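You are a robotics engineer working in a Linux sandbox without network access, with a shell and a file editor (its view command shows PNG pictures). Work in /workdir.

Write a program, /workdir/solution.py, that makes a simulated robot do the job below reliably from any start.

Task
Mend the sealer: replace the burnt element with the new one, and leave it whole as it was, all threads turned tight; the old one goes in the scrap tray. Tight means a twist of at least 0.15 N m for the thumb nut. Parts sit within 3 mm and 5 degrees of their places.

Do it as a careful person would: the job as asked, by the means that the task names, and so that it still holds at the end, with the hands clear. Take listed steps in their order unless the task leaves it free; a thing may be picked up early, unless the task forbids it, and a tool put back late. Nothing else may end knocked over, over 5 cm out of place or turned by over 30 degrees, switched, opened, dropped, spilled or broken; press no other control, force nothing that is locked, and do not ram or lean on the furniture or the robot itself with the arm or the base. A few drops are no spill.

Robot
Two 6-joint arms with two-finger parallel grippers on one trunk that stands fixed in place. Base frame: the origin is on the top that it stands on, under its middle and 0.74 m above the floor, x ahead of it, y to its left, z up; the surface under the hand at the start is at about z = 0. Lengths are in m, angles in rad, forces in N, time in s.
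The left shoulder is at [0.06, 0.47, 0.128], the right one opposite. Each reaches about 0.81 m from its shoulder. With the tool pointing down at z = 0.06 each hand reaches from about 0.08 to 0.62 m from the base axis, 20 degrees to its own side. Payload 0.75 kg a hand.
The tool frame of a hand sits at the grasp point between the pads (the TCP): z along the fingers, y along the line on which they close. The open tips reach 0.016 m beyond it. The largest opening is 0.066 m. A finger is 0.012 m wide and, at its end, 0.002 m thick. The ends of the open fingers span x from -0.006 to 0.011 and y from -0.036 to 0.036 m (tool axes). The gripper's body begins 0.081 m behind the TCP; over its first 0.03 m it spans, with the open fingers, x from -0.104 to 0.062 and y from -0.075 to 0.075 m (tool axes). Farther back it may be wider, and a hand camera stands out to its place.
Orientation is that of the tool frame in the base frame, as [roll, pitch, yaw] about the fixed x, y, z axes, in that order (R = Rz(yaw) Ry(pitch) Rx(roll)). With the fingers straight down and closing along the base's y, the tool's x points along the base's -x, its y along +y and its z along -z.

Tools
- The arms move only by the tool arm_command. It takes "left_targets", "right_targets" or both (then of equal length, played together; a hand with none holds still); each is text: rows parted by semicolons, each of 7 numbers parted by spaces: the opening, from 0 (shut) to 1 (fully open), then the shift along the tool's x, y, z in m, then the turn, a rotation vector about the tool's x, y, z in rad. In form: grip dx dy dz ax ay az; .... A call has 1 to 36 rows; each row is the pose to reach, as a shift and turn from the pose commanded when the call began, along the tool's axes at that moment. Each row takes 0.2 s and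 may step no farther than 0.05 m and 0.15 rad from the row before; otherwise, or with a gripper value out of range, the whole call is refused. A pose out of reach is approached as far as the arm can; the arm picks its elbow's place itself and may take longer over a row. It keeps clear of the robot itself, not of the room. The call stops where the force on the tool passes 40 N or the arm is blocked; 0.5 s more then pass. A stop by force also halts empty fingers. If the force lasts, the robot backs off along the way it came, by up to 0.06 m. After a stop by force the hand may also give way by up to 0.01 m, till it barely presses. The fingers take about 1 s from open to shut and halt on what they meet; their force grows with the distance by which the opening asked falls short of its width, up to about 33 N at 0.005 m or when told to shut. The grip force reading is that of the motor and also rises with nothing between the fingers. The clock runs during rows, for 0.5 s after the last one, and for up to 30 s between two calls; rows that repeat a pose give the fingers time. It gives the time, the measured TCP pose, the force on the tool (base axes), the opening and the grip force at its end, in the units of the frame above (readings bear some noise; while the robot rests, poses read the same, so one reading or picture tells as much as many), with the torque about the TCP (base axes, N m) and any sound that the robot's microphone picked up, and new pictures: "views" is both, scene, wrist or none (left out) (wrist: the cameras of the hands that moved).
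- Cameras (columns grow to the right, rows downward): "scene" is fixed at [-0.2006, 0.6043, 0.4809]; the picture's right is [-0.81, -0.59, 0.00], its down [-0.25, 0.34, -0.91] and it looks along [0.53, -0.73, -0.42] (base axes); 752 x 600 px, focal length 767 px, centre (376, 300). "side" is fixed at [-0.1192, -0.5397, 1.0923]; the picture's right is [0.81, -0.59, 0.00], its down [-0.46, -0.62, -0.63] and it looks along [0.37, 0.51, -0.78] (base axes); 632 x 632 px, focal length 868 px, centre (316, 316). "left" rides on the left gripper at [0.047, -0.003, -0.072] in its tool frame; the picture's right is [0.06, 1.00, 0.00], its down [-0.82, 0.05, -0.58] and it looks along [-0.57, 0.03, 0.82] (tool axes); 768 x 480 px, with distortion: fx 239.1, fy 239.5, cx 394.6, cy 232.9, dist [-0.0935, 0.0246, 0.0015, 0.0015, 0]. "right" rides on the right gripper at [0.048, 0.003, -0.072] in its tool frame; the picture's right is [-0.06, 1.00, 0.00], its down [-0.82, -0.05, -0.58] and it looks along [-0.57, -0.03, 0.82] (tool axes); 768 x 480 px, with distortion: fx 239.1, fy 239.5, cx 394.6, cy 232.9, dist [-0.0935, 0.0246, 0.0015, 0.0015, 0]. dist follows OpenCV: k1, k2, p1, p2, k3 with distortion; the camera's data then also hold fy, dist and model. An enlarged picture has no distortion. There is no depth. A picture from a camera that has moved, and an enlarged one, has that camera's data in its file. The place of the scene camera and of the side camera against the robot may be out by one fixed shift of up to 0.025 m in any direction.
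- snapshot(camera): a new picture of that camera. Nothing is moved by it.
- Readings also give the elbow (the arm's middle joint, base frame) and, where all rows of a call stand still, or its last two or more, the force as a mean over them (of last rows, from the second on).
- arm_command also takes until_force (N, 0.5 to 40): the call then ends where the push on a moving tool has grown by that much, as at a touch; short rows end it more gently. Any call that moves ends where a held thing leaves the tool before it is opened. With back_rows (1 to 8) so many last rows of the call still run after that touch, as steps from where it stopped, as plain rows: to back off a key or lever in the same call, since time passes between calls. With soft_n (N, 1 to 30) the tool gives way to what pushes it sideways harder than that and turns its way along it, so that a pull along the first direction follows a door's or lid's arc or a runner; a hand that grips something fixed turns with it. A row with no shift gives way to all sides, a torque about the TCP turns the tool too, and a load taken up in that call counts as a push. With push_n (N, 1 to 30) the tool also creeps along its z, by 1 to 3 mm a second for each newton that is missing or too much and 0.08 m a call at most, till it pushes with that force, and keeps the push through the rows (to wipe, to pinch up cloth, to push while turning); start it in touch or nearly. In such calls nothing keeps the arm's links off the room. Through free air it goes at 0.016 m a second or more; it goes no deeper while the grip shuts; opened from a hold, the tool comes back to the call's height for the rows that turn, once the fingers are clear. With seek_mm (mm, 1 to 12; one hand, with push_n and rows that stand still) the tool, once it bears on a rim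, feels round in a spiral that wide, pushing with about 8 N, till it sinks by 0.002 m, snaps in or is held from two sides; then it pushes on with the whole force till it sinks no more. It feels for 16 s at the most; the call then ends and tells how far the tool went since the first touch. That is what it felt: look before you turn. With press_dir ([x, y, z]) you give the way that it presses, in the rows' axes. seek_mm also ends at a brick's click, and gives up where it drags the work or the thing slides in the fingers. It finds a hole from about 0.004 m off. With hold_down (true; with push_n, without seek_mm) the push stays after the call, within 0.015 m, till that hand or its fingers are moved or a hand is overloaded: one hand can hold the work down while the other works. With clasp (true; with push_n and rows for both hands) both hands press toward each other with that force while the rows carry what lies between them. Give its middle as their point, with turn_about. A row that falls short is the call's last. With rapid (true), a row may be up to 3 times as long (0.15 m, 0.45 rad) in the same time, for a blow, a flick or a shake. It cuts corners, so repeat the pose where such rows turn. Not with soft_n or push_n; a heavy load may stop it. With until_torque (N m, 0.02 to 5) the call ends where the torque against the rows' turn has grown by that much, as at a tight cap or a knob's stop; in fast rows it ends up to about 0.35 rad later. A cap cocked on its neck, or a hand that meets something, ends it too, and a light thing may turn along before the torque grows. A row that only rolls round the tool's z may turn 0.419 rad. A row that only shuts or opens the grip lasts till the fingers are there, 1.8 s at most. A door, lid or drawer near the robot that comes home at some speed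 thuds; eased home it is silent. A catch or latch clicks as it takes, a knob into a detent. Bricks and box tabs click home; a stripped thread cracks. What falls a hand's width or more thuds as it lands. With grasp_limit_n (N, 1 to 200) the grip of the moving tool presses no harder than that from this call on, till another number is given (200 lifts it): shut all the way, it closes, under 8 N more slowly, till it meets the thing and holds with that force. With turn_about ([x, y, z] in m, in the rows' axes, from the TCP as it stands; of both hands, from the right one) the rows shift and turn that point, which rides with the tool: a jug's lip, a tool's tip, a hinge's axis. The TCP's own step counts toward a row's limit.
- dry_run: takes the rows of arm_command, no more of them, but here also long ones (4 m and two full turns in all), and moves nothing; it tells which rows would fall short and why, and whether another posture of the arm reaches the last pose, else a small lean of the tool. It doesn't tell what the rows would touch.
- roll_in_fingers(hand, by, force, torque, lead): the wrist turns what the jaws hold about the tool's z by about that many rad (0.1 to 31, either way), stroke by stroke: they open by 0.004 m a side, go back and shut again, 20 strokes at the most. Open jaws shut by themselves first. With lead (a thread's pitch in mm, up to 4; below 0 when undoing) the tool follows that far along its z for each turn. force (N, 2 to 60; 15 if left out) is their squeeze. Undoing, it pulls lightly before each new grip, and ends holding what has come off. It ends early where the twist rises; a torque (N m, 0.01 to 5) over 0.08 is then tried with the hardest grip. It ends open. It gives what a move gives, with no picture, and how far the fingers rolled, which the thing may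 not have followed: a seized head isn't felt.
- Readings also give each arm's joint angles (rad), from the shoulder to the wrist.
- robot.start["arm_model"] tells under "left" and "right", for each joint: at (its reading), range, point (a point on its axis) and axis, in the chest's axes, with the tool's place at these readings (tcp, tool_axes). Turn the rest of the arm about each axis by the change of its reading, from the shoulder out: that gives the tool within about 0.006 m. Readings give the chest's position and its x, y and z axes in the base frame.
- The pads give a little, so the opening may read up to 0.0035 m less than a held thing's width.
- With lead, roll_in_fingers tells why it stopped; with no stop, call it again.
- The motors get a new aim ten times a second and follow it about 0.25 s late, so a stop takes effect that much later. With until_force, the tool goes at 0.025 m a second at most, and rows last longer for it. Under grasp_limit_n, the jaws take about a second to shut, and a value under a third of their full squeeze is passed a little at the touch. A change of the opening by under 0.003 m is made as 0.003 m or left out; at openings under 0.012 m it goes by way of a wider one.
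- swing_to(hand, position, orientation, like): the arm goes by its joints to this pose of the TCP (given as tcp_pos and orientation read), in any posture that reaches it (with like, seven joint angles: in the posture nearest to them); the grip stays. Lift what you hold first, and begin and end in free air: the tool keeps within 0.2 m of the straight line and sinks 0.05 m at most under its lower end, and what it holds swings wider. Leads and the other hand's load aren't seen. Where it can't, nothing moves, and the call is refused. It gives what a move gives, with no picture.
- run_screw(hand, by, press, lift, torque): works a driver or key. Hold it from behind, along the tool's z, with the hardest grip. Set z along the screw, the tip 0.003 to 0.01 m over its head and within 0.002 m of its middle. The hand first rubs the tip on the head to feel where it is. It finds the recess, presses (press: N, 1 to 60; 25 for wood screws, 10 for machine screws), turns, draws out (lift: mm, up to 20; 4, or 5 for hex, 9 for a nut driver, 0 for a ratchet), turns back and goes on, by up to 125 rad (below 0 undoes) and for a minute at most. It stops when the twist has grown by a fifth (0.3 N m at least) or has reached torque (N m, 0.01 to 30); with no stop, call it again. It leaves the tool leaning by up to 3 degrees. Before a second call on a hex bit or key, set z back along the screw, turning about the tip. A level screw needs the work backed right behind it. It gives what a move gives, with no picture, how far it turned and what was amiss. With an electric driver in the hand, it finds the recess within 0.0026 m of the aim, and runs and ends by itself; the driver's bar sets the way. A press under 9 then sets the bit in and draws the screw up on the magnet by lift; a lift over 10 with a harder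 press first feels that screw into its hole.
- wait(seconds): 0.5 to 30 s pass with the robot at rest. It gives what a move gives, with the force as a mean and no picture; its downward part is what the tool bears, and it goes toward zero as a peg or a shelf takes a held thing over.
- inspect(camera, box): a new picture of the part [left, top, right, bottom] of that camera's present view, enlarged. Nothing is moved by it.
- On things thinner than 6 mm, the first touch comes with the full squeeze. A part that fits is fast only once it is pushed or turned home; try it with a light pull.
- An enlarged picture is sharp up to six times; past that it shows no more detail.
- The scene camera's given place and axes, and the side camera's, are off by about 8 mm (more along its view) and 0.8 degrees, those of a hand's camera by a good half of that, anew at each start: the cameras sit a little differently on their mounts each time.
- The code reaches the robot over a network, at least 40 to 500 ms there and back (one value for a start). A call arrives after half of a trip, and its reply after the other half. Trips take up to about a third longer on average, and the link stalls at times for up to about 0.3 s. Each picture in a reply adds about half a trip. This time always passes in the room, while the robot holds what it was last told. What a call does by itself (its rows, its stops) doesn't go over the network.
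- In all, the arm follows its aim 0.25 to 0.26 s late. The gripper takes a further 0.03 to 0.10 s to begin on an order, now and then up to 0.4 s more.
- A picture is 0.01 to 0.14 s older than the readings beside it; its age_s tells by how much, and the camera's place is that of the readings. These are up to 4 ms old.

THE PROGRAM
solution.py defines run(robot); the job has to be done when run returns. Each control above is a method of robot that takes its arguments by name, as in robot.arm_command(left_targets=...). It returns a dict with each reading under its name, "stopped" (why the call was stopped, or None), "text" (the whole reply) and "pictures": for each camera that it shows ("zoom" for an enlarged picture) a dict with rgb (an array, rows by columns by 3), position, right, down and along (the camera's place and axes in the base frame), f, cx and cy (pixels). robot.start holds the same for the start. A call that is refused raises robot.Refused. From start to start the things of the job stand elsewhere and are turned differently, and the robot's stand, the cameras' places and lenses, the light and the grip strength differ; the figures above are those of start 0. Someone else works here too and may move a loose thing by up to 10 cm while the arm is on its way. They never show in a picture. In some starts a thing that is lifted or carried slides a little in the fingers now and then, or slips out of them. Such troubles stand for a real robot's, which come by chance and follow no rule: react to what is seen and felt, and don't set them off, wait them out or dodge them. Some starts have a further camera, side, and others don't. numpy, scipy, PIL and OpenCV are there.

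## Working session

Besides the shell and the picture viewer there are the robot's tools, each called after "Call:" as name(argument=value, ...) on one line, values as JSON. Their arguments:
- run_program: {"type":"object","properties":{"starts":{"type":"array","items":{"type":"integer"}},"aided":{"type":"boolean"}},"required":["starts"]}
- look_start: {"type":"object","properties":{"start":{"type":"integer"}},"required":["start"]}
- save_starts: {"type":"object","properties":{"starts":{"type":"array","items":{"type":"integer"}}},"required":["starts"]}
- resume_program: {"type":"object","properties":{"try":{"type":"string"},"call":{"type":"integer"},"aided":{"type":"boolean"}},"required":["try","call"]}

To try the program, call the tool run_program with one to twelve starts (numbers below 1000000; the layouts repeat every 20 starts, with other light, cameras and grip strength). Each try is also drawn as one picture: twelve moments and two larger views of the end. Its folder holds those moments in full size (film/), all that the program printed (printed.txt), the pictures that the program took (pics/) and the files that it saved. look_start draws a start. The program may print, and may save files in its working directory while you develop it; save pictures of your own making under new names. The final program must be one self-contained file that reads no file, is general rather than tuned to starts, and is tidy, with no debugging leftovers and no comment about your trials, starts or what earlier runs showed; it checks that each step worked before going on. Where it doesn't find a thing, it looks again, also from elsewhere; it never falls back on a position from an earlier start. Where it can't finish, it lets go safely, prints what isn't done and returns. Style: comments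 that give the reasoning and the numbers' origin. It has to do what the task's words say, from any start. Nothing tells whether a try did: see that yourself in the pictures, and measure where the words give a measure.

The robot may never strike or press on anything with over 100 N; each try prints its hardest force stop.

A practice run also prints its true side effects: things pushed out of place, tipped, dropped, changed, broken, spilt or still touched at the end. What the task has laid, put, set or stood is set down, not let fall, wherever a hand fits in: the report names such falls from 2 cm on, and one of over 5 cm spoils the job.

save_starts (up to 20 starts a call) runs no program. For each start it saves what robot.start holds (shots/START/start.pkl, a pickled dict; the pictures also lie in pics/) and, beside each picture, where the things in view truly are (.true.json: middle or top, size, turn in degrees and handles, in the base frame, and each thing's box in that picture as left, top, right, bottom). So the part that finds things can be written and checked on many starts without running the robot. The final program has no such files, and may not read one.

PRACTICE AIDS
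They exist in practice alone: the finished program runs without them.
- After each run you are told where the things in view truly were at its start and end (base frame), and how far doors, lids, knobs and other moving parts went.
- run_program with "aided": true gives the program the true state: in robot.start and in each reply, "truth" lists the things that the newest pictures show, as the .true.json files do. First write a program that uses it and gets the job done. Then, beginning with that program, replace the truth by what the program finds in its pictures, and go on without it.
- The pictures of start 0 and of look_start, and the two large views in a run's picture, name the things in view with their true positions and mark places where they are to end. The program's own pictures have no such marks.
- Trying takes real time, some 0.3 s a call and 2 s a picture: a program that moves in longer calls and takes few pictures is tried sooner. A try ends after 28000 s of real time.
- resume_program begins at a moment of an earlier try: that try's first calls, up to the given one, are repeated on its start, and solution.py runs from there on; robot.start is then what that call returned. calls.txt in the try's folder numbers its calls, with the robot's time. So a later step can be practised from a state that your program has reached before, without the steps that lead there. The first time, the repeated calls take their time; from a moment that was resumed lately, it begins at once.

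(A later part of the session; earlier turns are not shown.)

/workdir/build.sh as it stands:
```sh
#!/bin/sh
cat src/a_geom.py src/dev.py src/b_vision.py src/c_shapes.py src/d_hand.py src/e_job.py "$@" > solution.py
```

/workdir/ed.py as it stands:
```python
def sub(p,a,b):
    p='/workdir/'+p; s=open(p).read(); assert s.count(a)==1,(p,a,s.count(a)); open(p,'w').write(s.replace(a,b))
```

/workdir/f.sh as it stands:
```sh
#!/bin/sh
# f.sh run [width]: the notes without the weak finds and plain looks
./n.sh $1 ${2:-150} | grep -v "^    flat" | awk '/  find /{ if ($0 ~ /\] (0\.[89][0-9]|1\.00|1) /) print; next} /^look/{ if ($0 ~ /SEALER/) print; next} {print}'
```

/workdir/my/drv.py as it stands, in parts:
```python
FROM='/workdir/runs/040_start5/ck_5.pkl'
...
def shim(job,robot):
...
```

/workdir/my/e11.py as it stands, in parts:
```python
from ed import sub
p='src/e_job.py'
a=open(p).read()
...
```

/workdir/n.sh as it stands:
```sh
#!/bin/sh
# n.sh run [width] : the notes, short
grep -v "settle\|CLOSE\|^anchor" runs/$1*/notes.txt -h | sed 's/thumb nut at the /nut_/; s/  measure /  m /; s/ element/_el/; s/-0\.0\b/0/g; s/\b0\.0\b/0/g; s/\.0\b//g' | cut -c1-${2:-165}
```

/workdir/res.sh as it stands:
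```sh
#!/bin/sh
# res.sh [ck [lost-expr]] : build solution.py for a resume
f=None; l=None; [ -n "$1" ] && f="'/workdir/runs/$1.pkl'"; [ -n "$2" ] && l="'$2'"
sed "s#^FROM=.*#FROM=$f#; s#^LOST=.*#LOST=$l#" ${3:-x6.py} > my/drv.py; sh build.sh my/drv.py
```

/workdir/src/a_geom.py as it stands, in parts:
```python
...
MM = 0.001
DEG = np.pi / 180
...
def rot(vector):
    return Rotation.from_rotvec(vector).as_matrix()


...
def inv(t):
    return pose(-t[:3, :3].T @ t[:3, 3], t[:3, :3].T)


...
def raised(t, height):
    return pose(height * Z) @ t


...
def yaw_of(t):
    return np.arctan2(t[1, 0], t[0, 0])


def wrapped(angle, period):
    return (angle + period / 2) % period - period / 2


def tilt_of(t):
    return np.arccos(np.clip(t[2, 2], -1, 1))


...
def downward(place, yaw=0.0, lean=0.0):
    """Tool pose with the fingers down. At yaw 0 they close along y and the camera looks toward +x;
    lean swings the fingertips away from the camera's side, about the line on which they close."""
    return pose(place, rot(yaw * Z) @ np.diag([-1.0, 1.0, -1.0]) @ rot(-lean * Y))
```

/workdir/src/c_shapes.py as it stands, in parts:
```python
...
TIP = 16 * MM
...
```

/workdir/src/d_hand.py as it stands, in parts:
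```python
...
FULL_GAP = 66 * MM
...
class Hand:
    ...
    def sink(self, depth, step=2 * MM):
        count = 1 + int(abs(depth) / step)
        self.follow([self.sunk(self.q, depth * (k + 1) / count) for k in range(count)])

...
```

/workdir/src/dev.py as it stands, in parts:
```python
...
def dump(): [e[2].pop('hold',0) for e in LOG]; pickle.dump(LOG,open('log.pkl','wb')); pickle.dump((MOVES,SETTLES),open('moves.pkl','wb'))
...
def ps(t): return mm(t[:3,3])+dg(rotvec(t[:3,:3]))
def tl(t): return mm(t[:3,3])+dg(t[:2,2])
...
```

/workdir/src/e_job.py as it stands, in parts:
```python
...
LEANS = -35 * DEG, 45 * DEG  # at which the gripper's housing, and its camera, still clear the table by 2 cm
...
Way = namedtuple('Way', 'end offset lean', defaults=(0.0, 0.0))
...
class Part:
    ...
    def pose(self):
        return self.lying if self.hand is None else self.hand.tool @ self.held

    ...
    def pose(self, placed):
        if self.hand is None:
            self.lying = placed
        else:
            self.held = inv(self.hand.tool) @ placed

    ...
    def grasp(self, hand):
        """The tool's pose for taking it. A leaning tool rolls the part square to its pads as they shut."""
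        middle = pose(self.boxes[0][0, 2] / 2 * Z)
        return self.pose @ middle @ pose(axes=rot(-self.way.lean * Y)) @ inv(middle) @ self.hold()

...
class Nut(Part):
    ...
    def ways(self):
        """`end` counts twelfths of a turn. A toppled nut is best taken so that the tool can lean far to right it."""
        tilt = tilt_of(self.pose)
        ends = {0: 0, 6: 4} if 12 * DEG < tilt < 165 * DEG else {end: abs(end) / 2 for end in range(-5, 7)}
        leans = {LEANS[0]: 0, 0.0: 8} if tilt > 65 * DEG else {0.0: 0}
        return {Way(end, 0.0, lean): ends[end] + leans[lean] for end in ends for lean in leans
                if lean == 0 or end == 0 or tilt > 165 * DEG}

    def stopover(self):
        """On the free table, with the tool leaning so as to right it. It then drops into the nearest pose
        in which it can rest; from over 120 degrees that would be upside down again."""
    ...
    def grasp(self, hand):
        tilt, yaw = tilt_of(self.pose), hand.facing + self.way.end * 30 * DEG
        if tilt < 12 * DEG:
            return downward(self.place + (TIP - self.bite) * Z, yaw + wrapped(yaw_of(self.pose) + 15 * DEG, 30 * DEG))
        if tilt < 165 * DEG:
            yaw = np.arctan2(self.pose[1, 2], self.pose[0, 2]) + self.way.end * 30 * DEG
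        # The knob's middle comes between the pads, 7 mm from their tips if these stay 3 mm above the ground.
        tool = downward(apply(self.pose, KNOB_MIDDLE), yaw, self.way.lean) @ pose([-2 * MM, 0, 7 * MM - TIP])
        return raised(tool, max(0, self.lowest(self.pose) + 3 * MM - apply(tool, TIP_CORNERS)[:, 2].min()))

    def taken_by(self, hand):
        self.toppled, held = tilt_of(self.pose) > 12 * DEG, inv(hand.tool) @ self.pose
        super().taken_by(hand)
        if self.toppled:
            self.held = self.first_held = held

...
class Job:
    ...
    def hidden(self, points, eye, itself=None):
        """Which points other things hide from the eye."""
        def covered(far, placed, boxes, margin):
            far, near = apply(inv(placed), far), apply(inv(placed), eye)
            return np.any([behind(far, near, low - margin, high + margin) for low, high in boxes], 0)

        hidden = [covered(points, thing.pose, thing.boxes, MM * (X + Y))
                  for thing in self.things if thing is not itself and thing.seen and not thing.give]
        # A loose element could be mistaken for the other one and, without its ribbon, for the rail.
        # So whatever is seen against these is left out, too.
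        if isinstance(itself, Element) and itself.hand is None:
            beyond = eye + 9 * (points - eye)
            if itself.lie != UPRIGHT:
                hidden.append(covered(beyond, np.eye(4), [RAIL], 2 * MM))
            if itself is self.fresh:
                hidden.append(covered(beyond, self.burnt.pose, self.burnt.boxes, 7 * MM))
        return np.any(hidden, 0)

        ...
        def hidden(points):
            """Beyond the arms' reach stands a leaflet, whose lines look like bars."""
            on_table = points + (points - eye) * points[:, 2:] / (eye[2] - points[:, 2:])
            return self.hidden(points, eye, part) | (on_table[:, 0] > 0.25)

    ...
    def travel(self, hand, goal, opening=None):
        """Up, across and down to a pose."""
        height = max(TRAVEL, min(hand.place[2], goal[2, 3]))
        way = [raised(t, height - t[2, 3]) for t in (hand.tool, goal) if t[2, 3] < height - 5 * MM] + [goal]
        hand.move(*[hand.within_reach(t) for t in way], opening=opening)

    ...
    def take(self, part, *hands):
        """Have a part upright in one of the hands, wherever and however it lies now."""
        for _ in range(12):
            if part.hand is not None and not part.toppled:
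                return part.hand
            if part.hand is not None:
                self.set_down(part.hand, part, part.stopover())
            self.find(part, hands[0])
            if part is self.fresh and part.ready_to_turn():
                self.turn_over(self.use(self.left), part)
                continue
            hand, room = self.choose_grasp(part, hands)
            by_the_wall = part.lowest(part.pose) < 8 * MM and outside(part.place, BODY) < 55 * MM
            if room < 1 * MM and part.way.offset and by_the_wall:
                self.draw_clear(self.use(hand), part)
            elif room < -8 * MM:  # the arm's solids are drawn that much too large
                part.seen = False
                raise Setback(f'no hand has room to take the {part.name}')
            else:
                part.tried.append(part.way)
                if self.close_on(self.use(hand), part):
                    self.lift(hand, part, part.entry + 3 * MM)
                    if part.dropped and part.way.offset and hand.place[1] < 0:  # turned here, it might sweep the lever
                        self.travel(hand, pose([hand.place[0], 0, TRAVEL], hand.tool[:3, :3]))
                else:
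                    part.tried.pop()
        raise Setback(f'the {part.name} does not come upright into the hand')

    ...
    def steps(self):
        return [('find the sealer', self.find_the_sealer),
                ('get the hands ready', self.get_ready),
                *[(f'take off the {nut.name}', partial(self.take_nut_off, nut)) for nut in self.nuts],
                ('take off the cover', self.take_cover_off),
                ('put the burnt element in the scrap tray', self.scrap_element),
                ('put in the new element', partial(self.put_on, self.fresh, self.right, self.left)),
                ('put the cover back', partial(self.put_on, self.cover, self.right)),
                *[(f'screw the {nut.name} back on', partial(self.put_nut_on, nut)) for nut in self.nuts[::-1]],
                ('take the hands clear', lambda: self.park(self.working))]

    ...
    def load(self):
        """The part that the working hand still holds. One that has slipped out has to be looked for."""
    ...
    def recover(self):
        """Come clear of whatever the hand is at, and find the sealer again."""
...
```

```bash
cd /workdir; ./f.sh 058_start5 165 | grep -v "^sealer\|  gap \[\|grasp off\|ribbon" | cut -c1-165 | head -70
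```

```text
===== take 0 pic 0
grasp left (Way(end=-1, offset=0.04, lean=0), 0) [14 20]
look 0 l 0.93 115 moved [0.4 0.6 3.6] [-17.4 116.5 189][-0.2 -0.3] gap 65.9 SEALER AT (0.291, -0.09, -90, 0)
  m burnt_el 0.93 196 [-0.4 -0.2 73.4][-0.1 0 0]  moved [-0.5 -0.2 0.6]  TRUE [0 0] top 73 yaw 0 tilt 0
  m burnt_el 0.97 204 [-0.4 -0.1 73.3][-0.1 0 0]  moved [0 0 -0.1]  TRUE [0 0] top 73 yaw 0 tilt 0
  m burnt_el 0.94 198 [-0.4 0 73.4][-0.1 0 0]  moved [-0.1 0.2 0.1]  TRUE [0 0] top 73 yaw 0 tilt 0
  m burnt_el 0.94 186 [-0.3 -0.4 94.8][-0.6 0.2 0]  moved [-0.1 1.3 0.3] held [-0.1 1.3 0.3][0.1 0 0] TRUE [0 0] top 95 yaw 0 tilt 1
  m burnt_el 0.93 183 [7.9 50.2 126.6][0.4 0.1 19.9]  moved [0 0 0] held [-0.1 1.3 0.3][0.1 0 0] TRUE [9 50] top 127 yaw 20 tilt 1
===== take 1 pic 8
  find burnt_el on its side [50] 0.99 78 [124.6 1.8 50.2][0 0 -2.4]  TRUE [5 52] top 81 yaw 25 tilt 9
  find burnt_el upside down [45] 0.81 70 [126.9 2.1 45.3][0 -0.1 -2.5]  TRUE [5 52] top 81 yaw 25 tilt 9
  find burnt_el upright [69] 0.89 118 [6.2 53.1 69][0 0 24.2]  TRUE [5 52] top 81 yaw 25 tilt 9
  find burnt_el on its side [74] 1.00 73 [102.4 1.3 74][0 0 -3]  TRUE [5 52] top 81 yaw 25 tilt 9
  find burnt_el upside down [69] 0.92 70 [6 53 69.1][0 0 24.2]  TRUE [5 52] top 81 yaw 25 tilt 9
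grasp left (Way(end=-1, offset=0.04, lean=0), 0) [13 13]
  m burnt_el 0.81 170 [5.4 52.3 68.9][0.1 0 25.1]  moved [-0.8 -0.8 -0.1]  TRUE [5 52] top 81 yaw 25 tilt 9
  m burnt_el 0.97 219 [5.8 51.5 73.2][1.9 7.6 25.4] ASKEW moved [0.4 -0.9 4.2]  TRUE [5 52] top 81 yaw 25 tilt 9
  m burnt_el 0.96 201 [5.8 51.4 73.5][1.9 8.3 25.4] ASKEW moved [0.1 -0.1 0.3]  TRUE [5 52] top 81 yaw 25 tilt 9
  m burnt_el 0.96 190 [7.1 52.4 96][0.8 7.8 25.6] ASKEW moved [0 0 0.7] held [-0.1 0 0.7][-0.8 0 0] TRUE [7 52] top 101 yaw 25 tilt 8
  m burnt_el 0.90 178 [14.8 108.3 125.3][0.1 0 40] ASKEW moved [0 0 -0.1] held [0 0 0.6][-0.8 0 0] TRUE [15 108] top 125 yaw 40 tilt 0
===== take 2 pic 16
  find burnt_el upright [25] 0.83 149 [21.1 145.5 28.9][6.7 -5.3 42.6] ASKEW TRUE [16 126] top 67 yaw 41 tilt 0
  find burnt_el on its side [30] 0.80 106 [39.5 126.1 33.1][-0.4 -22.7 38.6] ASKEW TRUE [16 126] top 67 yaw 41 tilt 0
  find burnt_el upright [45] 0.91 158 [17.6 134.1 52.4][0 0 41.1] ASKEW TRUE [16 126] top 67 yaw 41 tilt 0
grasp left (Way(end=-1, offset=0.07, lean=0), 5) [10 18.8]
  m burnt_el 0.85 142 [16.7 125.2 63][0 0 41] ASKEW moved [-1.3 -8.6 11]  TRUE [16 126] top 67 yaw 41 tilt 0
  m burnt_el 0.92 207 [16.1 126 66.9][-0.3 -0.6 41] ASKEW moved [-0.7 0.9 3.9]  TRUE [16 126] top 67 yaw 41 tilt 0
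grasp left (Way(end=-1, offset=0.07, lean=0), 5) [10 18.5]
  m burnt_el 0.93 211 [16 126.1 67][-0.5 -0.2 41] ASKEW moved [-0.1 0.1 0.2]  TRUE [16 126] top 67 yaw 41 tilt 0
  m burnt_el 0.92 209 [15.9 126.1 67.3][-0.7 0.8 41] ASKEW moved [-0.1 0 0.3]  TRUE [16 126] top 67 yaw 41 tilt 0
  m burnt_el 0.91 206 [15.8 126.4 67.2][-0.4 0 41] ASKEW moved [-0.1 0.3 -0.1]  TRUE [16 126] top 67 yaw 41 tilt 0
  m burnt_el 0.93 197 [17.1 123.8 89.8][-1.2 -0.4 41.2] ASKEW moved [0.6 0.1 -1.5] held [0.5 -0.3 -1.5][0.1 0 0.4] TRUE [17 124] top 91 yaw 41 tilt 1
  m burnt_el 0.95 203 [19.7 160.2 126.9][0.1 0 62.1] ASKEW moved [-0.2 0.1 0.1] held [0.5 -0.1 -1.4][0.1 0 0.4] TRUE [20 160] top 127 yaw 62 tilt 1
===== take 3 pic 26
  find burnt_el upside down [10] 0.98 141 [52.7 251.8 15.1][0 0 69.8] ASKEW TRUE [52 251] top 13 yaw 70 tilt 180
  find burnt_el upside down [25] 0.98 141 [52.7 251.8 15.3][0 0 69.8] ASKEW TRUE [52 251] top 13 yaw 70 tilt 180
  find burnt_el upside down [45] 0.82 118 [44.8 254.9 30.3][0 0 69.6] ASKEW TRUE [52 251] top 13 yaw 70 tilt 180
  find burnt_el on its side [74] 0.81 83 [12.2 267 91.8][0 -0.1 69.8] ASKEW TRUE [52 251] top 13 yaw 70 tilt 180
grasp left (Way(end=-1, offset=0.04, lean=0), 0) [15 20]
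  m burnt_el 1.00 144 [50.6 253.2 10.1][-0.7 -1.2 69.8] ASKEW moved [-1.1 0.3 -2.1]  TRUE [52 251] top 13 yaw 70 tilt 180
  m burnt_el 1.00 144 [50.9 253.3 11.2][0.3 -0.8 69.9] ASKEW moved [0.4 0 1.3]  TRUE [52 251] top 13 yaw 70 tilt 180
  m burnt_el 1.00 144 [50.7 253.7 10.2][0.8 -1.4 69.9] ASKEW moved [0 0.2 -0.3]  TRUE [52 251] top 13 yaw 70 tilt 180
  m burnt_el 0.98 129 [52.8 252.4 34.1][1.4 -0.9 69.7] ASKEW moved [-0.4 0 -0.9] held [-0.1 0.4 -0.8][1.3 0 -0.1] TRUE [54 250] top 37 yaw 70 tilt 179
  m burnt_el 0.99 130 [27.4 197.2 127.5][-0.2 0.2 77.9] ASKEW moved [-0.1 0 -0.2] held [-0.1 0.5 -1][1.2 0 -0.1] TRUE [27 198] top 128 yaw 78 tilt 179
SOUND ['heard: thud']
===== take 4 pic 34
  find burnt_el on its side [15] 0.93 138 [35.8 234.8 14.6][12.9 -14.8 78.1] ASKEW TRUE [35 236] top 13 yaw 79 tilt 180
  find burnt_el upside down [10] 0.88 140 [34.5 237 9.6][-0.1 0.1 78.9]  TRUE [35 236] top 13 yaw 79 tilt 180
  find burnt_el upside down [25] 1.00 160 [36 237.1 14.1][-0.1 0.1 78.9] ASKEW TRUE [35 236] top 13 yaw 79 tilt 180
  find burnt_el upside down [45] 1.00 160 [35.9 237.2 14.4][-0.1 0.2 78.9] ASKEW TRUE [35 236] top 13 yaw 79 tilt 180
grasp left (Way(end=-1, offset=0.04, lean=0), 0) [15 20]
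  m burnt_el 1.00 144 [34.6 237.7 9.9][-0.9 -1 78.8] ASKEW moved [-1.4 0.3 -3.2]  TRUE [35 236] top 13 yaw 79 tilt 180
  m burnt_el 1.00 144 [34.7 238 11.1][0.2 -0.7 78.8] ASKEW moved [0.1 0.4 1.2]  TRUE [35 236] top 13 yaw 79 tilt 180
  m burnt_el 1.00 144 [34.6 238.2 10.3][0.2 -0.7 78.9] ASKEW moved [0 0.1 -0.3]  TRUE [35 236] top 13 yaw 79 tilt 180
  m burnt_el 1.00 132 [35.5 238.2 35.7][0.5 -0.5 79.4] ASKEW moved [-0.2 0.3 -0.5] held [0.2 0.3 -0.5][0.8 0 0.5] TRUE [36 237] top 38 yaw 80 tilt 179
  find scrap tray upright [25] 0.99 80 [32.3 253.2 25.2][0 0 87.1]  TRUE [32 252] top 25 yaw -3 tilt 0
  m burnt_el 0.96 126 [31.9 252.6 123.6][0.1 0.3 86.8] ASKEW moved [0 -0.1 0.1] held [0.2 0.2 -0.3][1 0 0.4] TRUE [32 252] top 124 yaw 87 tilt 180
  m scrap tray 1.00 43 [32.3 252.4 25.5][0.1 0.1 87.1]  moved [0 0 1]  TRUE [32 252] top 25 yaw -3 tilt 0
  m burnt_el 0.98 128 [32.2 251.5 44.7][-0.1 -0.2 87.4] ASKEW moved [0 0 -0.1] held [0.2 0.2 -0.4][0.9 0 0.4] TRUE [33 250] top 46 yaw 87 tilt 180
  set down [0.2 0.8 -0.4][0.4 -0.1 0] [ 1.  -0.5  5.3]
  m scrap tray 1.00 55 [31.5 251.8 25.4][0.1 0.1 87.1]  moved [-0.7 -0.4 0.3]  TRUE [32 252] top 25 yaw -3 tilt 0
  m burnt_el 1.00 144 [31.8 250.5 12.9][0 0 87.1]  moved [0.9 -1.8 0.3]  TRUE [32 251] top 13 yaw 87 tilt 180
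```

```bash
cd /workdir && cat > /tmp/p.py <<'EOF'
from ed import sub
F='src/e_job.py'
sub(F,'''        # A loose element could be mistaken for the other one and, without its ribbon, for the rail.
        # So whatever is seen against these is left out, too.
''','''        # A loose element could be mistaken for the other one, the burnt one for the brown rest and, without its
        # ribbon, either for the rail. So whatever is seen against these is left out, too.
''')
sub(F,'''            if itself is self.fresh:
                hidden.append(covered(beyond, self.burnt.pose, self.burnt.boxes, 7 * MM))
''','''            for other in [self.burnt] if itself is self.fresh else [self.fresh, self.rest]:
                hidden.append(covered(beyond, other.pose, other.boxes, 7 * MM) & other.seen)
''')
sub(F,'''                ('get the hands ready', self.get_ready),
''','''                ('get the hands ready', self.get_ready),
                ('find the new element', partial(self.find, self.fresh, self.right)),
''')
EOF
PYTHONPATH=. python /tmp/p.py; sed -n '/^def run/,$p' x6.py; ls runs/040_start5/*.pkl | tr '\n' ' '; grep CHECK runs/040_start5/notes.txt | tr '\n' ' '
```

```text
def run(robot):
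    k=0
    if FROM: robot,(job,k)=load(FROM,robot); shim(job,robot)
    else: robot=Counted(robot); job=Job(robot)
    steps=job.steps()
    try:
        for i in range(k,min(LAST,len(steps))):
            what,step=steps[i]; note('=====',what,'pic',len(LOG))
            for attempt in range(8):
                try:
                    if attempt: job.recover()
                    step(); break
                except (Setback,robot.Refused) as e:
                    print('SETBACK',what,':',str(e)[:90],'call',robot.n); note('SETBACK',e,'call',robot.n)
                    keep('scene',robot.snapshot(camera='scene')['pictures']['scene'],{})
            else:
                job.give_up(); print('NOT DONE',what); return
            save(str(i+1),robot,[job,i+1])
        print('DONE')
    finally: dump()
runs/040_start5/ck_1.pkl runs/040_start5/ck_10.pkl runs/040_start5/ck_11.pkl runs/040_start5/ck_2.pkl runs/040_start5/ck_3.pkl runs/040_start5/ck_4.pkl runs/040_start5/ck_5.pkl runs/040_start5/ck_6.pkl runs/040_start5/ck_7.pkl runs/040_start5/ck_8.pkl runs/040_start5/ck_9.pkl runs/040_start5/log.pkl runs/040_start5/moves.pkl CHECKPOINT 1 call 0 CHECKPOINT 2 call 11 CHECKPOINT 3 call 111 CHECKPOINT 4 call 212 CHECKPOINT 5 call 234 CHECKPOINT 6 call 260 CHECKPOINT 7 call 297 CHECKPOINT 8 call 340 CHECKPOINT 9 call 511 CHECKPOINT 10 call 617 CHECKPOINT 11 call 618 
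```

```bash
cd /workdir && for f in x6.py x10.py x11.py; do sed -i "s/=load(FROM,robot); shim(job,robot)/=load(FROM,robot); shim(job,robot); k+=(k>=2 and ('\/040_' in FROM or '\/042_' in FROM))/" $f; done; sed "s/^WHAT=.*/WHAT='nut'/; s/^DROPS=.*/DROPS=[(-69,30,75,0,0),(-72,-80,85,0,0),(-63,90,128,0,0)]/; s/part=getattr(job,WHAT); hands=.*/part=job.nuts[1]; hands=(job.right,)/; s/^FINISH=.*/FINISH=False/" x10.py > x12.py && ./res.sh 040_start5/ck_8 "" x12.py
```

```text
(no output)
```

Call:
resume_program(try="040_start5", call=340, aided=true)

```text
start 5: the program ran to its end; ended at 731 s after 109 calls; force stops 1, the hardest at 56 N; side effects: sp sealer is still touched; picture: runs/059_start5/film.png
truly, at the start (base frame, m): new element middle [0.466, -0.034, 0.021], turned -93.0 degrees; element cover middle [0.278, -0.065, 0.067], turned -90.0 degrees; thumb nut middle [0.263, 0.005, 0.07], turned -90.0 degrees; thumb nut middle [0.263, -0.135, 0.07], turned -90.0 degrees; burnt element middle [0.297, -0.065, 0.069], turned -90.0 degrees; scrap top [0.327, 0.175, 0.004], turned -90.0 degrees; spare sealer arm middle [0.297, -0.35, 0.25], turned to 125.0 degrees (shut 0.0, open 125.0); scrap tray middle [0.327, 0.175, 0.013], turned -90.0 degrees; spare sealer middle [0.291, -0.09, 0.056], turned -90.0 degrees; element rest middle [0.466, -0.034, 0.008], turned -93.0 degrees; leaflet middle [0.617, -0.2, 0.133], turned -89.0 degrees; bottle cap middle [0.237, 0.405, 0.011], turned 90.0 degrees; refill bottle middle [0.327, 0.465, 0.07], turned -168.0 degrees; refill bottle middle [0.412, 0.465, 0.07], turned -121.0 degrees; bottle cap middle [0.237, 0.465, 0.011], turned 90.0 degrees
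truly, at the end (base frame, m): new element middle [0.297, -0.066, 0.069], turned -90.0 degrees; element cover middle [0.279, -0.064, 0.067], turned -90.0 degrees; thumb nut middle [0.228, -0.035, 0.009], turned 158.0 degrees; thumb nut middle [0.178, -0.206, 0.009], turned -156.0 degrees; burnt element middle [0.327, 0.176, 0.009], turned 0.0 degrees; scrap top [0.327, 0.175, 0.004], turned -90.0 degrees; spare sealer middle [0.291, -0.09, 0.056], turned -90.0 degrees; scrap tray middle [0.327, 0.175, 0.013], turned -90.0 degrees; element rest middle [0.466, -0.034, 0.008], turned -93.0 degrees; bottle cap middle [0.237, 0.405, 0.011], turned 90.0 degrees; refill bottle middle [0.327, 0.465, 0.07], turned -168.0 degrees; bottle cap middle [0.237, 0.465, 0.011], turned 90.0 degrees; refill bottle middle [0.412, 0.465, 0.07], turned -121.0 degrees; bottle cap middle [0.237, 0.525, 0.011], turned 90.0 degrees; refill bottle middle [0.327, 0.55, 0.07], turned 98.0 degrees; spare sealer arm middle [0.297, -0.35, 0.25], turned to 125.0 degrees (shut 0.0, open 125.0)
truly, parts that move: spare sealer arm turns from 0 (shut) to 125 (open) degrees: 125 at the start, 125 to 125 on the way, 125 at the end
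held upright TRUE [-172.0 -146.0] top 47 yaw -32 tilt 1 call 352
drop (-69, 30, 75, 0, 0) TRUE [-69.0 30.0] top 18 yaw 248 tilt 0
SETBACK take : the right hand was stopped in row 5 (right hand): the force on the tool passed its limit a call 369
SETBACK take : the fingers do not get round the thumb nut at the front call 405
SETBACK take : the fingers do not get round the thumb nut at the front call 440
SETBACK take : the thumb nut at the front is not where it was call 449
FAILED
```

```bash
cd /workdir; ./f.sh 059_start5 165 | grep -v "^sealer\|ribbon" | cut -c1-165 | head -70
```

```text
===== take 0 pic 0
grasp right (Way(end=3, offset=0, lean=0), 1.5) [13.5 20]
look 0 r 0.00 0 moved [0 0 0] [-170.2 -147.1 67.1][0 -0.3] gap 43.3 SEALER AT (0.291, -0.09, -90, 0)
  m nut_front 1.00 96 [-170 -145.9 18.2][0 0 67.8]  moved [0.8 0.3 0.7]  TRUE [-171 -145] top 18 yaw -23 tilt 0
  m nut_front 1.00 96 [-170 -146.3 18.2][0 0 67.2]  moved [0.1 -0.2 0.3]  TRUE [-171 -145] top 18 yaw -23 tilt 0
  m nut_front 0.85 82 [-169.8 -146.6 18.2][0 0 66.8]  moved [0.3 -0.1 0.3]  TRUE [-171 -145] top 18 yaw -23 tilt 0
  grasp off by [0.2 -0.2 -1.1][0.5 0.2 -0.1]
  gap [23]
  m nut_front 1.00 64 [-169.9 -148.2 47.1][-0.2 -0.2 152.2]  moved [-0.6 0.2 -0.1] held [0.6 0.1 -0.1][-0.1 0.1 -4.9] TRUE [-172 -146] top 47 yaw -32 tilt 1
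  m nut_front 1.00 66 [-69.7 30.8 110.9][-0.3 0.4 68.8]  moved [0 0.8 -0.9] held [1.4 0.2 -1.1][-0.2 0.5 -6] TRUE [-70 31] top 111 yaw 246 tilt 0
===== take 1 pic 7
  find nut_front upright [18] 0.90 86 [-68.8 28.4 23.6][0 0 0.6] ASKEW TRUE [-69 30] top 18 yaw 248 tilt 0
grasp right (Way(end=-1, offset=0, lean=0), 0.5) [-5.9 -4.4]
  m nut_front 1.00 96 [-69 30.1 18.1][0.1 -0.8 4.8] ASKEW moved [-0.2 1.7 -5.5]  TRUE [-69 30] top 18 yaw 248 tilt 0
STOP stopped in row 5 (right hand): the force on the tool passed its limit at 56 N (the readings are from after the stop); the commanded pose is now the measured one
SETBACK the right hand was stopped in row 5 (right hand): the force on the tool passed its limit at 56 N (the readings are from after the stop); the commanded pose i
grasp right (Way(end=-2, offset=0, lean=0), 1) [-7.1 -5.1]
  m nut_front 1.00 96 [-70.5 27.6 18.3][-0.3 -1.6 6.3] ASKEW moved [-1.6 -2.6 0.2]  TRUE [-69 30] top 18 yaw 248 tilt 0
  SHORT [23.8]
  m nut_front 1.00 96 [-70.8 27.7 18.3][-0.4 -1.1 6.8] ASKEW moved [-0.3 0.2 0.1]  TRUE [-69 30] top 18 yaw 248 tilt 0
  SHORT [18.7]
  m nut_front 1.00 96 [-70.9 27.3 18.2][-0.1 -0.9 8.2] ASKEW moved [-0.1 -0.4 -0.1]  TRUE [-69 30] top 18 yaw 248 tilt 0
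  grasp off by [12.1 14.4 -13.9][-0.4 1.1 0.7]
SETBACK the fingers do not get round the nut_front call 405
grasp right (Way(end=-3, offset=0, lean=0), 1.5) [-6.7 -4.2]
  m nut_front 1.00 96 [-70.7 27.8 18.2][-0.3 -1.7 7.8] ASKEW moved [0.1 0.4 0]  TRUE [-69 30] top 18 yaw 248 tilt 0
  m nut_front 1.00 96 [-70.8 27.9 18.3][-0.3 -0.4 7.1] ASKEW moved [-0.1 0.1 0.2]  TRUE [-69 30] top 18 yaw 248 tilt 0
  SHORT [12]
  m nut_front 1.00 96 [-70.9 27.5 18.2][0.3 -0.2 7.6] ASKEW moved [-0.2 -0.5 -0.1]  TRUE [-69 30] top 18 yaw 248 tilt 0
  grasp off by [11.8 4.6 -3][1.4 1.1 -2.1]
SETBACK the fingers do not get round the nut_front call 440
grasp right (Way(end=3, offset=0, lean=0), 1.5) [-7 -5.5]
  m nut_front 0.96 53 [-69.2 27.6 18.1][1 1.6 7.3] ASKEW moved [1.8 0.1 0]  TRUE [-69 30] top 18 yaw 248 tilt 0
  MISS nut_front 1.00 25 [-69.1 27.5 18.2][1.2 1.4 7.2] ASKEW moved [0 -0.1 0.1]  TRUE [-69 30] top 18 yaw 248 tilt 0
SETBACK the nut_front is not where it was call 449
```

```bash
cd /workdir && cat > /tmp/p.py <<'EOF'
from ed import sub
F='src/e_job.py'
sub(F,'''        """`end` counts twelfths of a turn. A toppled nut is best taken so that the tool can lean far to right it."""
        tilt = tilt_of(self.pose)
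        ends = {0: 0, 6: 4} if 12 * DEG < tilt < 165 * DEG else {end: abs(end) / 2 for end in range(-5, 7)}
        leans = {LEANS[0]: 0, 0.0: 8} if tilt > 65 * DEG else {0.0: 0}
        return {Way(end, 0.0, lean): ends[end] + leans[lean] for end in ends for lean in leans
                if lean == 0 or end == 0 or tilt > 165 * DEG}
''','''        """`end` counts twelfths of a turn. A toppled nut is best taken so that the tool can lean far to right it.
        One that lies by the sealer's side is only reached by a tool that leans away from it."""
        tilt = tilt_of(self.pose)
        ends = {0: 0, 6: 4} if 12 * DEG < tilt < 165 * DEG else {end: abs(end) / 2 for end in range(-5, 7)}
        leans = {LEANS[0]: 0, 0.0: 8} if tilt > 65 * DEG else {0.0: 0}
        ways = {Way(end, 0.0, lean): ends[end] + leans[lean] for end in ends for lean in leans
                if lean == 0 or end == 0 or tilt > 165 * DEG}
        return {**{Way(end, 0.0, 30 * DEG): 10 + (end not in ends) for end in range(-5, 7)}, **ways}
''')
sub(F,'''        if tilt < 12 * DEG:
            return downward(self.place + (TIP - self.bite) * Z, yaw + wrapped(yaw_of(self.pose) + 15 * DEG, 30 * DEG))
        if tilt < 165 * DEG:
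''','''        if tilt < 12 * DEG:
            yaw += wrapped(yaw_of(self.pose) + 15 * DEG, 30 * DEG)
            if self.way.lean == 0:
                return downward(self.place + (TIP - self.bite) * Z, yaw)
        elif tilt < 165 * DEG:
''')
sub(F,'''        self.toppled, held = tilt_of(self.pose) > 12 * DEG, inv(hand.tool) @ self.pose
''','''        self.toppled, held = tilt_of(self.pose) > 12 * DEG or self.way.lean != 0, inv(hand.tool) @ self.pose
''')
sub(F,'''            elif room < -8 * MM:  # the arm's solids are drawn that much too large
''','''            elif room < -3 * MM:  # the solids are drawn about that much too large
''')
EOF
PYTHONPATH=. python /tmp/p.py; ./res.sh 040_start5/ck_8 "" x12.py; grep -h "^grasp" runs/04[02]_*/notes.txt runs/049*/notes.txt | sed 's/.*\[//; s/\]//' | awk '{print $2}' | sort -n | head -8 | tr '\n' ' '
```

```text
-3.2 -0.2 1.4 2.2 7.1 8.7 9.6 10.5 
```

Call:
resume_program(try="040_start5", call=340, aided=true)

```text
start 5: the program ran to its end; ended at 780 s after 141 calls; force stops 0; side effects: none; picture: runs/060_start5/film.png
truly, at the start (base frame, m): new element middle [0.466, -0.034, 0.021], turned -93.0 degrees; element cover middle [0.278, -0.065, 0.067], turned -90.0 degrees; thumb nut middle [0.263, 0.005, 0.07], turned -90.0 degrees; thumb nut middle [0.263, -0.135, 0.07], turned -90.0 degrees; burnt element middle [0.297, -0.065, 0.069], turned -90.0 degrees; scrap top [0.327, 0.175, 0.004], turned -90.0 degrees; spare sealer arm middle [0.297, -0.35, 0.25], turned to 125.0 degrees (shut 0.0, open 125.0); scrap tray middle [0.327, 0.175, 0.013], turned -90.0 degrees; spare sealer middle [0.291, -0.09, 0.056], turned -90.0 degrees; element rest middle [0.466, -0.034, 0.008],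 turned -93.0 degrees; leaflet middle [0.617, -0.2, 0.133], turned -89.0 degrees; bottle cap middle [0.237, 0.405, 0.011], turned 90.0 degrees; refill bottle middle [0.327, 0.465, 0.07], turned -168.0 degrees; refill bottle middle [0.412, 0.465, 0.07], turned -121.0 degrees; bottle cap middle [0.237, 0.465, 0.011], turned 90.0 degrees
truly, at the end (base frame, m): new element middle [0.297, -0.066, 0.069], turned -90.0 degrees; element cover middle [0.278, -0.066, 0.067], turned -90.0 degrees; thumb nut middle [0.106, 0.027, 0.012], turned 85.0 degrees; thumb nut middle [0.178, -0.206, 0.009], turned -156.0 degrees; burnt element middle [0.327, 0.176, 0.009], turned 0.0 degrees; scrap top [0.327, 0.175, 0.004], turned -90.0 degrees; spare sealer middle [0.291, -0.09, 0.056], turned -90.0 degrees; bottle cap middle [0.237, 0.405, 0.011], turned 90.0 degrees; scrap tray middle [0.327, 0.175, 0.013], turned -90.0 degrees; refill bottle middle [0.327, 0.465, 0.07], turned -168.0 degrees; bottle cap middle [0.237, 0.465, 0.011], turned 90.0 degrees; refill bottle middle [0.412, 0.465, 0.07], turned -121.0 degrees; bottle cap middle [0.237, 0.525, 0.011], turned 90.0 degrees; refill bottle middle [0.327, 0.55, 0.07], turned 98.0 degrees; bottle cap middle [0.237, 0.585, 0.011], turned 90.0 degrees; element rest middle [0.466, -0.034, 0.008], turned -93.0 degrees
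truly, parts that move: spare sealer arm turns from 0 (shut) to 125 (open) degrees: 125 at the start, 125 to 125 on the way, 125 at the end
held upright TRUE [-170.0 -147.0] top 48 yaw -24 tilt 1 call 351
drop (-69, 30, 75, 0, 0) TRUE [-69.0 30.0] top 18 yaw 255 tilt 0
SETBACK take : no hand has room to take the thumb nut at the front call 365
held upright TRUE [-139.0 -4.0] top 49 yaw 8 tilt 1 call 408
drop (-72, -80, 85, 0, 0) TRUE [-71.0 -79.0] top 18 yaw 22 tilt 0
held upright TRUE [-138.0 -6.0] top 47 yaw 122 tilt 0 call 458
drop (-63, 90, 128, 0, 0) TRUE [-191.0 92.0] top 29 yaw 175 tilt 90
SETBACK take : the right hand is held up call 472
SETBACK take : the right hand is held up call 475
SETBACK take : the right hand is held up call 478
SETBACK take : the right hand is held up call 481
FAILED
```

```bash
cd /workdir; ./f.sh 060_start5 165 | grep -v "^sealer\|ribbon" | cut -c1-165 | sed -n '10,70p'
```

```text
  m nut_front 1.00 69 [-70 29.8 111.6][0.1 0.5 78.1]  moved [0 0.3 -0.4] held [0 -0.1 -1][-0.1 0.1 3.5] TRUE [-70 30] top 111 yaw 259 tilt 0
===== take 1 pic 7
  find nut_front upright [18] 0.92 88 [-69 28.1 24.3][0 0 -0.2] ASKEW TRUE [-69 30] top 18 yaw 255 tilt 0
grasp right (Way(end=-2, offset=0, lean=0), 1) [-5.7 -3.7]
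SETBACK no hand has room to take the nut_front call 365
  find nut_front upright [18] 1.00 37 [-69.3 30.1 17.9][0 0 0]  TRUE [-69 30] top 18 yaw 255 tilt 0
  find nut_front upright [18] 1.00 96 [-69.6 30 18.1][0 0 0]  TRUE [-69 30] top 18 yaw 255 tilt 0
grasp right (Way(end=-4, offset=0, lean=0.5235987755982988), 10) [-6.5 4.5]
  m nut_front 0.89 85 [-69.5 29.3 18][0 0 -0.1]  moved [0.1 -0.7 0]  TRUE [-69 30] top 18 yaw 255 tilt 0
  m nut_front 0.82 79 [-69.8 29.3 18.1][0 0 -0.1]  moved [-0.3 0 0.1]  TRUE [-69 30] top 18 yaw 255 tilt 0
  m nut_front 0.77 74 [-70.1 29.2 18.2][0 0 -0.1]  moved [-0.3 -0.1 0.1]  TRUE [-69 30] top 18 yaw 255 tilt 0
  grasp off by [-0.3 0 -0.6][2 0.4 -0.1]
  gap [25]
  m nut_front 1.00 77 [-70.7 29.7 46.5][-1.3 0.9 -0.2]  moved [-0.3 0 0.3] held [-0.3 0 0.3][-1.2 0.9 0] TRUE [-70 31] top 47 yaw 255 tilt 1
  m nut_front 1.00 77 [-137.8 -6.7 126.9][-0.2 0.9 105.4]  moved [0.1 0.7 -0.4] held [0.3 -0.3 0][-1.2 1.1 0] TRUE [-138 -6] top 127 yaw 1 tilt 1
  m nut_front 1.00 77 [-139.5 -7.1 48.6][0.2 1 106.1]  moved [0 0 0] held [0.3 -0.3 0][-1 1.2 0] TRUE [-140 -6] top 48 yaw 1 tilt 1
  set down [-1.5 0.9 -0.1][0.5 0.4 0.5] [ 0.3 -0.3  7.6]
  find nut_front upright [18] 1.00 96 [-140.4 -7.1 18.2][0 0 0.2]  TRUE [-140 -7] top 18 yaw 2 tilt 0
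grasp right (Way(end=0, offset=0, lean=0), 0) [15 20]
  m nut_front 1.00 96 [-140.7 -7.2 18][0 0 0.9]  moved [-0.3 -0.1 0]  TRUE [-140 -7] top 18 yaw 2 tilt 0
  m nut_front 1.00 96 [-140.7 -7.7 17.9][0 0 1.5]  moved [0.1 -0.5 -0.1]  TRUE [-140 -7] top 18 yaw 2 tilt 0
  m nut_front 1.00 96 [-140.9 -7.8 17.8][0 0 1.4]  moved [-0.1 -0.2 -0.3]  TRUE [-140 -7] top 18 yaw 2 tilt 0
  grasp off by [0.6 0.1 -1.2][0 0.2 0.3]
  gap [23]
  m nut_front 1.00 67 [-139.3 -4.3 49.1][-1.2 0.7 64.7]  moved [0.6 2 -0.7] held [2.1 0.5 -0.6][-0.2 0.4 3.8] TRUE [-139 -4] top 49 yaw 8 tilt 1
  m nut_front 1.00 67 [-70 -81.2 111][0 0 78.8]  moved [0 0 0] held [2.1 0.5 -0.7][-0.2 0.4 3.8] TRUE [-70 -81] top 111 yaw 22 tilt 1
===== take 2 pic 25
  find nut_front upright [18] 1.00 96 [-70.3 -79 18.1][0 0 -1.1]  TRUE [-71 -79] top 18 yaw 22 tilt 0
grasp right (Way(end=-3, offset=0, lean=0.5235987755982988), 10) [-5.7 5.3]
  m nut_front 0.91 87 [-70.6 -78.8 18.2][0 0 -2.9]  moved [-0.4 0.2 0.2]  TRUE [-71 -79] top 18 yaw 22 tilt 0
  m nut_front 0.94 90 [-70.9 -79.1 18.3][0 0 -4.6]  moved [-0.3 -0.1 0.2]  TRUE [-71 -79] top 18 yaw 22 tilt 0
  m nut_front 0.82 79 [-71.1 -79.7 18.3][0 0 -5.7]  moved [-0.2 -0.5 0.1]  TRUE [-71 -79] top 18 yaw 22 tilt 0
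  grasp off by [0.4 -0.6 -0.2][-1.4 -0.2 0.1]
  gap [23.4]
  m nut_front 0.95 69 [-72.3 -79.5 48][1.7 1.1 -6]  moved [-0.5 -1 0.2] held [-0.4 -1 0.2][1.9 1 0] TRUE [-72 -79] top 48 yaw 35 tilt 2
  m nut_front 1.00 74 [-138.4 -8.4 128][-0.1 0.9 74.6]  moved [0 0.3 -0.2] held [-0.1 -0.9 0][1.8 0.9 0] TRUE [-138 -9] top 128 yaw 115 tilt 1
  m nut_front 1.00 74 [-138.5 -8.9 47.8][0.1 1.6 74.5]  moved [0 0.1 -0.1] held [0 -0.9 -0.1][2 0.9 0] TRUE [-138 -8] top 49 yaw 115 tilt 1
  set down [-1.3 -1.8 -0.4][0 0.5 -0.2] [0.8 1.1 4.8]
  find nut_front upright [18] 1.00 96 [-138.9 -7.6 18.1][0 0 -1.1]  TRUE [-139 -8] top 18 yaw 115 tilt 0
grasp right (Way(end=0, offset=0, lean=0), 0) [15 17.3]
  m nut_front 1.00 96 [-138.9 -7.9 18.1][0 0 -3]  moved [-0.2 -0.3 0.1]  TRUE [-139 -8] top 18 yaw 115 tilt 0
  m nut_front 1.00 96 [-139.1 -8 17.9][0 0 -4]  moved [-0.1 -0.2 -0.2]  TRUE [-139 -8] top 18 yaw 115 tilt 0
  m nut_front 1.00 96 [-139.3 -8.2 17.8][0 0 -4.7]  moved [-0.2 -0.3 -0.2]  TRUE [-139 -8] top 18 yaw 115 tilt 0
  grasp off by [0.9 -0.1 -0.2][-0.2 0.8 0]
  gap [23]
  m nut_front 1.00 65 [-138.8 -6.6 46.9][-1.2 0.8 88.2]  moved [-0.3 1.8 0.4] held [1.8 0.4 0.5][0 0.1 2.9] TRUE [-138 -6] top 47 yaw 122 tilt 0
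  m nut_front 1.00 64 [-61.7 90.1 128.1][-0.1 0 78.8]  moved [0 -0.2 0.4] held [1.6 0.4 0.9][-0.1 0.1 4] TRUE [-62 91] top 127 yaw 112 tilt 1
===== take 3 pic 40
  find nut_front upright [18] 0.97 87 [-200.8 92.6 9.8][-3.4 -89.5 -3.4] ASKEW TRUE [-191 92] top 29 yaw 175 tilt 90
grasp right (Way(end=0, offset=0, lean=-0.6108652381980153), 0) [15 20]
  SHORT [69.9]
SETBACK the right hand is held up call 472
  SHORT [15.3]
  SHORT [234.5]
SETBACK the right hand is held up call 475
  SHORT [15.1]
  SHORT [234.7]
SETBACK the right hand is held up call 478
  SHORT [15.2]
  SHORT [234.6]
SETBACK the right hand is held up call 481
```

```bash
cd /workdir && tail -14 runs/060_start5/notes.txt | cut -c1-200; tail -16 runs/060_start5/calls.txt | cut -c1-260; ls runs/060_start5/film | tail -4
```

```text
    flat 0.43 41 level 0.43 41 fallen 0.97 87
  find thumb nut at the front upright [18.0] 0.97 87 [-200.8 92.6 9.8][-3.4 -89.5 -3.4] ASKEW TRUE [-191.0 92.0] top 29 yaw 175 tilt 90
grasp right (Way(end=0, offset=0.0, lean=-0.6108652381980153), 0) [15.0 20.0]
  SHORT [69.9]
SETBACK the right hand is held up call 472
  SHORT [15.3]
  SHORT [234.5]
SETBACK the right hand is held up call 475
  SHORT [15.1]
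  SHORT [234.7]
SETBACK the right hand is held up call 478
  SHORT [15.2]
  SHORT [234.6]
SETBACK the right hand is held up call 481
466 756.7 s arm_command
467 756.8 s snapshot
468 757.3 s snapshot
469 757.6 s snapshot
470 759.9 s arm_command
471 760.0 s snapshot
472 769.5 s arm_command
473 771.1 s wait
474 772.1 s arm_command
475 773.0 s arm_command
476 774.6 s wait
477 775.5 s arm_command
478 776.3 s arm_command
479 778.0 s wait
480 778.8 s arm_command
481 779.7 s arm_command
08_724s.png
09_758s.png
10_758s.png
11_780s.png
```

View /workdir/runs/060_start5/film.png

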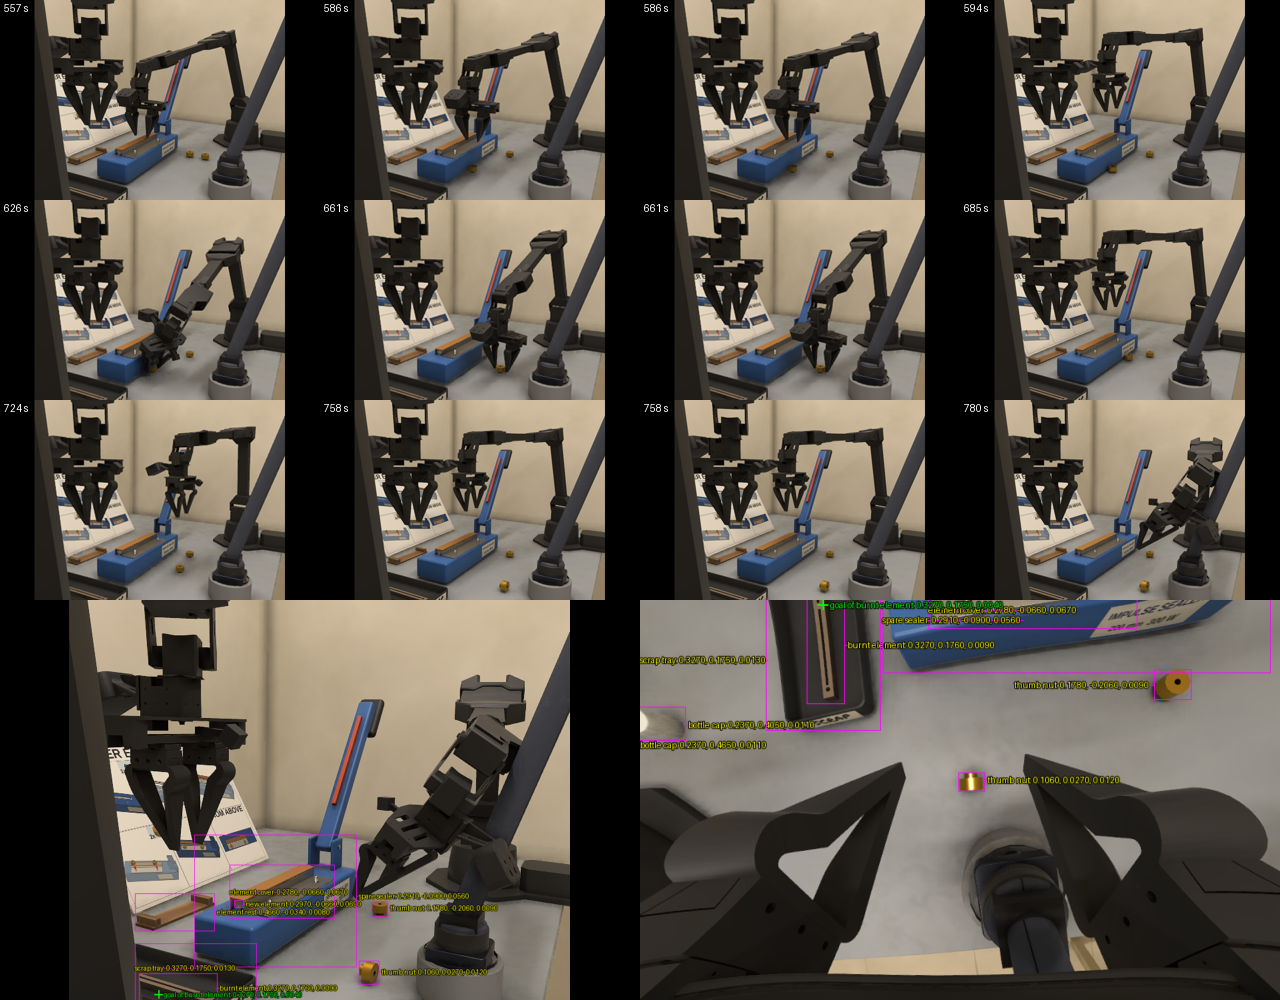

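```bash
cd /workdir && sed -n '1,/^WHAT/p' x12.py > x13.py && cat >> x13.py <<'EOF'
def run(robot):
    robot,(job,k)=load(FROM,robot); shim(job,robot)
    h=job.right; nut=job.nuts[1]
    nut.pose=pose(np.array([-200.8,92.6,9.8])*MM,rot(np.array([-3.4,-89.5,-3.4])*DEG)); nut.way=Way(0,0.0,LEANS[0])
    def say(tag): print(tag,tl(h.tool),'|',' / '.join(l for l in h.reply.get('text','').split('\n') if not l.startswith(('left','right','chest','time')))[:420])
    try:
        job.travel(h,downward([-0.125,-.04,.175]),FULL_GAP)
        try: job.travel(h,raised(nut.grasp(h),.045),nut.opening)
        except Setback as e: print(e)
        say('there'); print('base',ps(h.read),'commanded',ps(h.commanded))
        h.take(robot.arm_command(right_targets='0.6 0 0 0 0 0 0')); say('still')
        try: h.sink(-.015)
        except Setback as e: print(e)
        say('up')
        h.commanded=h.read
        try: h.sink(-.015)
        except Setback as e: print(e)
        say('up2')
        h.anchored=False
        try: job.recover()
        except (Setback,robot.Refused) as e: print(e)
        say('recovered')
    finally: dump()
EOF
./res.sh 040_start5/ck_8 "" x13.py
```

```text
(no output)
```

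Call:
resume_program(try="040_start5", call=340, aided=true)

```text
start 5: the program ran to its end; ended at 582 s after 10 calls; force stops 0; side effects: none; picture: runs/061_start5/film.png
truly, at the start (base frame, m): new element middle [0.466, -0.034, 0.021], turned -93.0 degrees; element cover middle [0.278, -0.065, 0.067], turned -90.0 degrees; thumb nut middle [0.263, 0.005, 0.07], turned -90.0 degrees; thumb nut middle [0.263, -0.135, 0.07], turned -90.0 degrees; burnt element middle [0.297, -0.065, 0.069], turned -90.0 degrees; scrap top [0.327, 0.175, 0.004], turned -90.0 degrees; spare sealer arm middle [0.297, -0.35, 0.25], turned to 125.0 degrees (shut 0.0, open 125.0); scrap tray middle [0.327, 0.175, 0.013], turned -90.0 degrees; spare sealer middle [0.291, -0.09, 0.056], turned -90.0 degrees; element rest middle [0.466, -0.034, 0.008], turned -93.0 degrees; leaflet middle [0.617, -0.2, 0.133], turned -89.0 degrees; bottle cap middle [0.237, 0.405, 0.011], turned 90.0 degrees; refill bottle middle [0.327, 0.465, 0.07], turned -168.0 degrees; refill bottle middle [0.412, 0.465, 0.07], turned -121.0 degrees; bottle cap middle [0.237, 0.465, 0.011], turned 90.0 degrees
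truly, at the end (base frame, m): new element middle [0.297, -0.066, 0.069], turned -90.0 degrees; element cover middle [0.277, -0.066, 0.067], turned -90.0 degrees; thumb nut middle [0.126, -0.21, 0.009], turned -113.0 degrees; thumb nut middle [0.178, -0.206, 0.009], turned -156.0 degrees; burnt element middle [0.327, 0.176, 0.009], turned 0.0 degrees; scrap top [0.327, 0.175, 0.004], turned -90.0 degrees; spare sealer middle [0.291, -0.09, 0.056], turned -90.0 degrees; bottle cap middle [0.237, 0.405, 0.011], turned 90.0 degrees; spare sealer arm middle [0.297, -0.35, 0.25], turned to 125.0 degrees (shut 0.0, open 125.0); element rest middle [0.466, -0.034, 0.008], turned -93.0 degrees; scrap tray middle [0.327, 0.175, 0.013], turned -90.0 degrees; refill bottle middle [0.327, 0.465, 0.07], turned -168.0 degrees; bottle cap middle [0.237, 0.465, 0.011], turned 90.0 degrees; refill bottle middle [0.412, 0.465, 0.07], turned -121.0 degrees; bottle cap middle [0.237, 0.525, 0.011], turned 90.0 degrees; leaflet middle [0.617, -0.2, 0.133], turned -89.0 degrees
truly, parts that move: spare sealer arm turns from 0 (shut) to 125 (open) degrees: 125 at the start, 125 to 125 on the way, 125 at the end
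the right hand is held up
there [-202.2 94.2 134.8][32.4 -2.2] | 
base [86.1 35.0 129.8][-171.5 9.9 -50.9] commanded [85.4 33.5 57.0][-171.4 9.5 -51.4]
still [-202.3 94.4 134.0][32.6 -2.2] | 
the right hand is held up
up [-204.3 98.4 215.9][32.2 -1.3] | 
up2 [-204.3 98.4 216.2][32.2 -1.3] | 
recovered [-20.6 -38.5 172.8][0.2 -1.9] |
```

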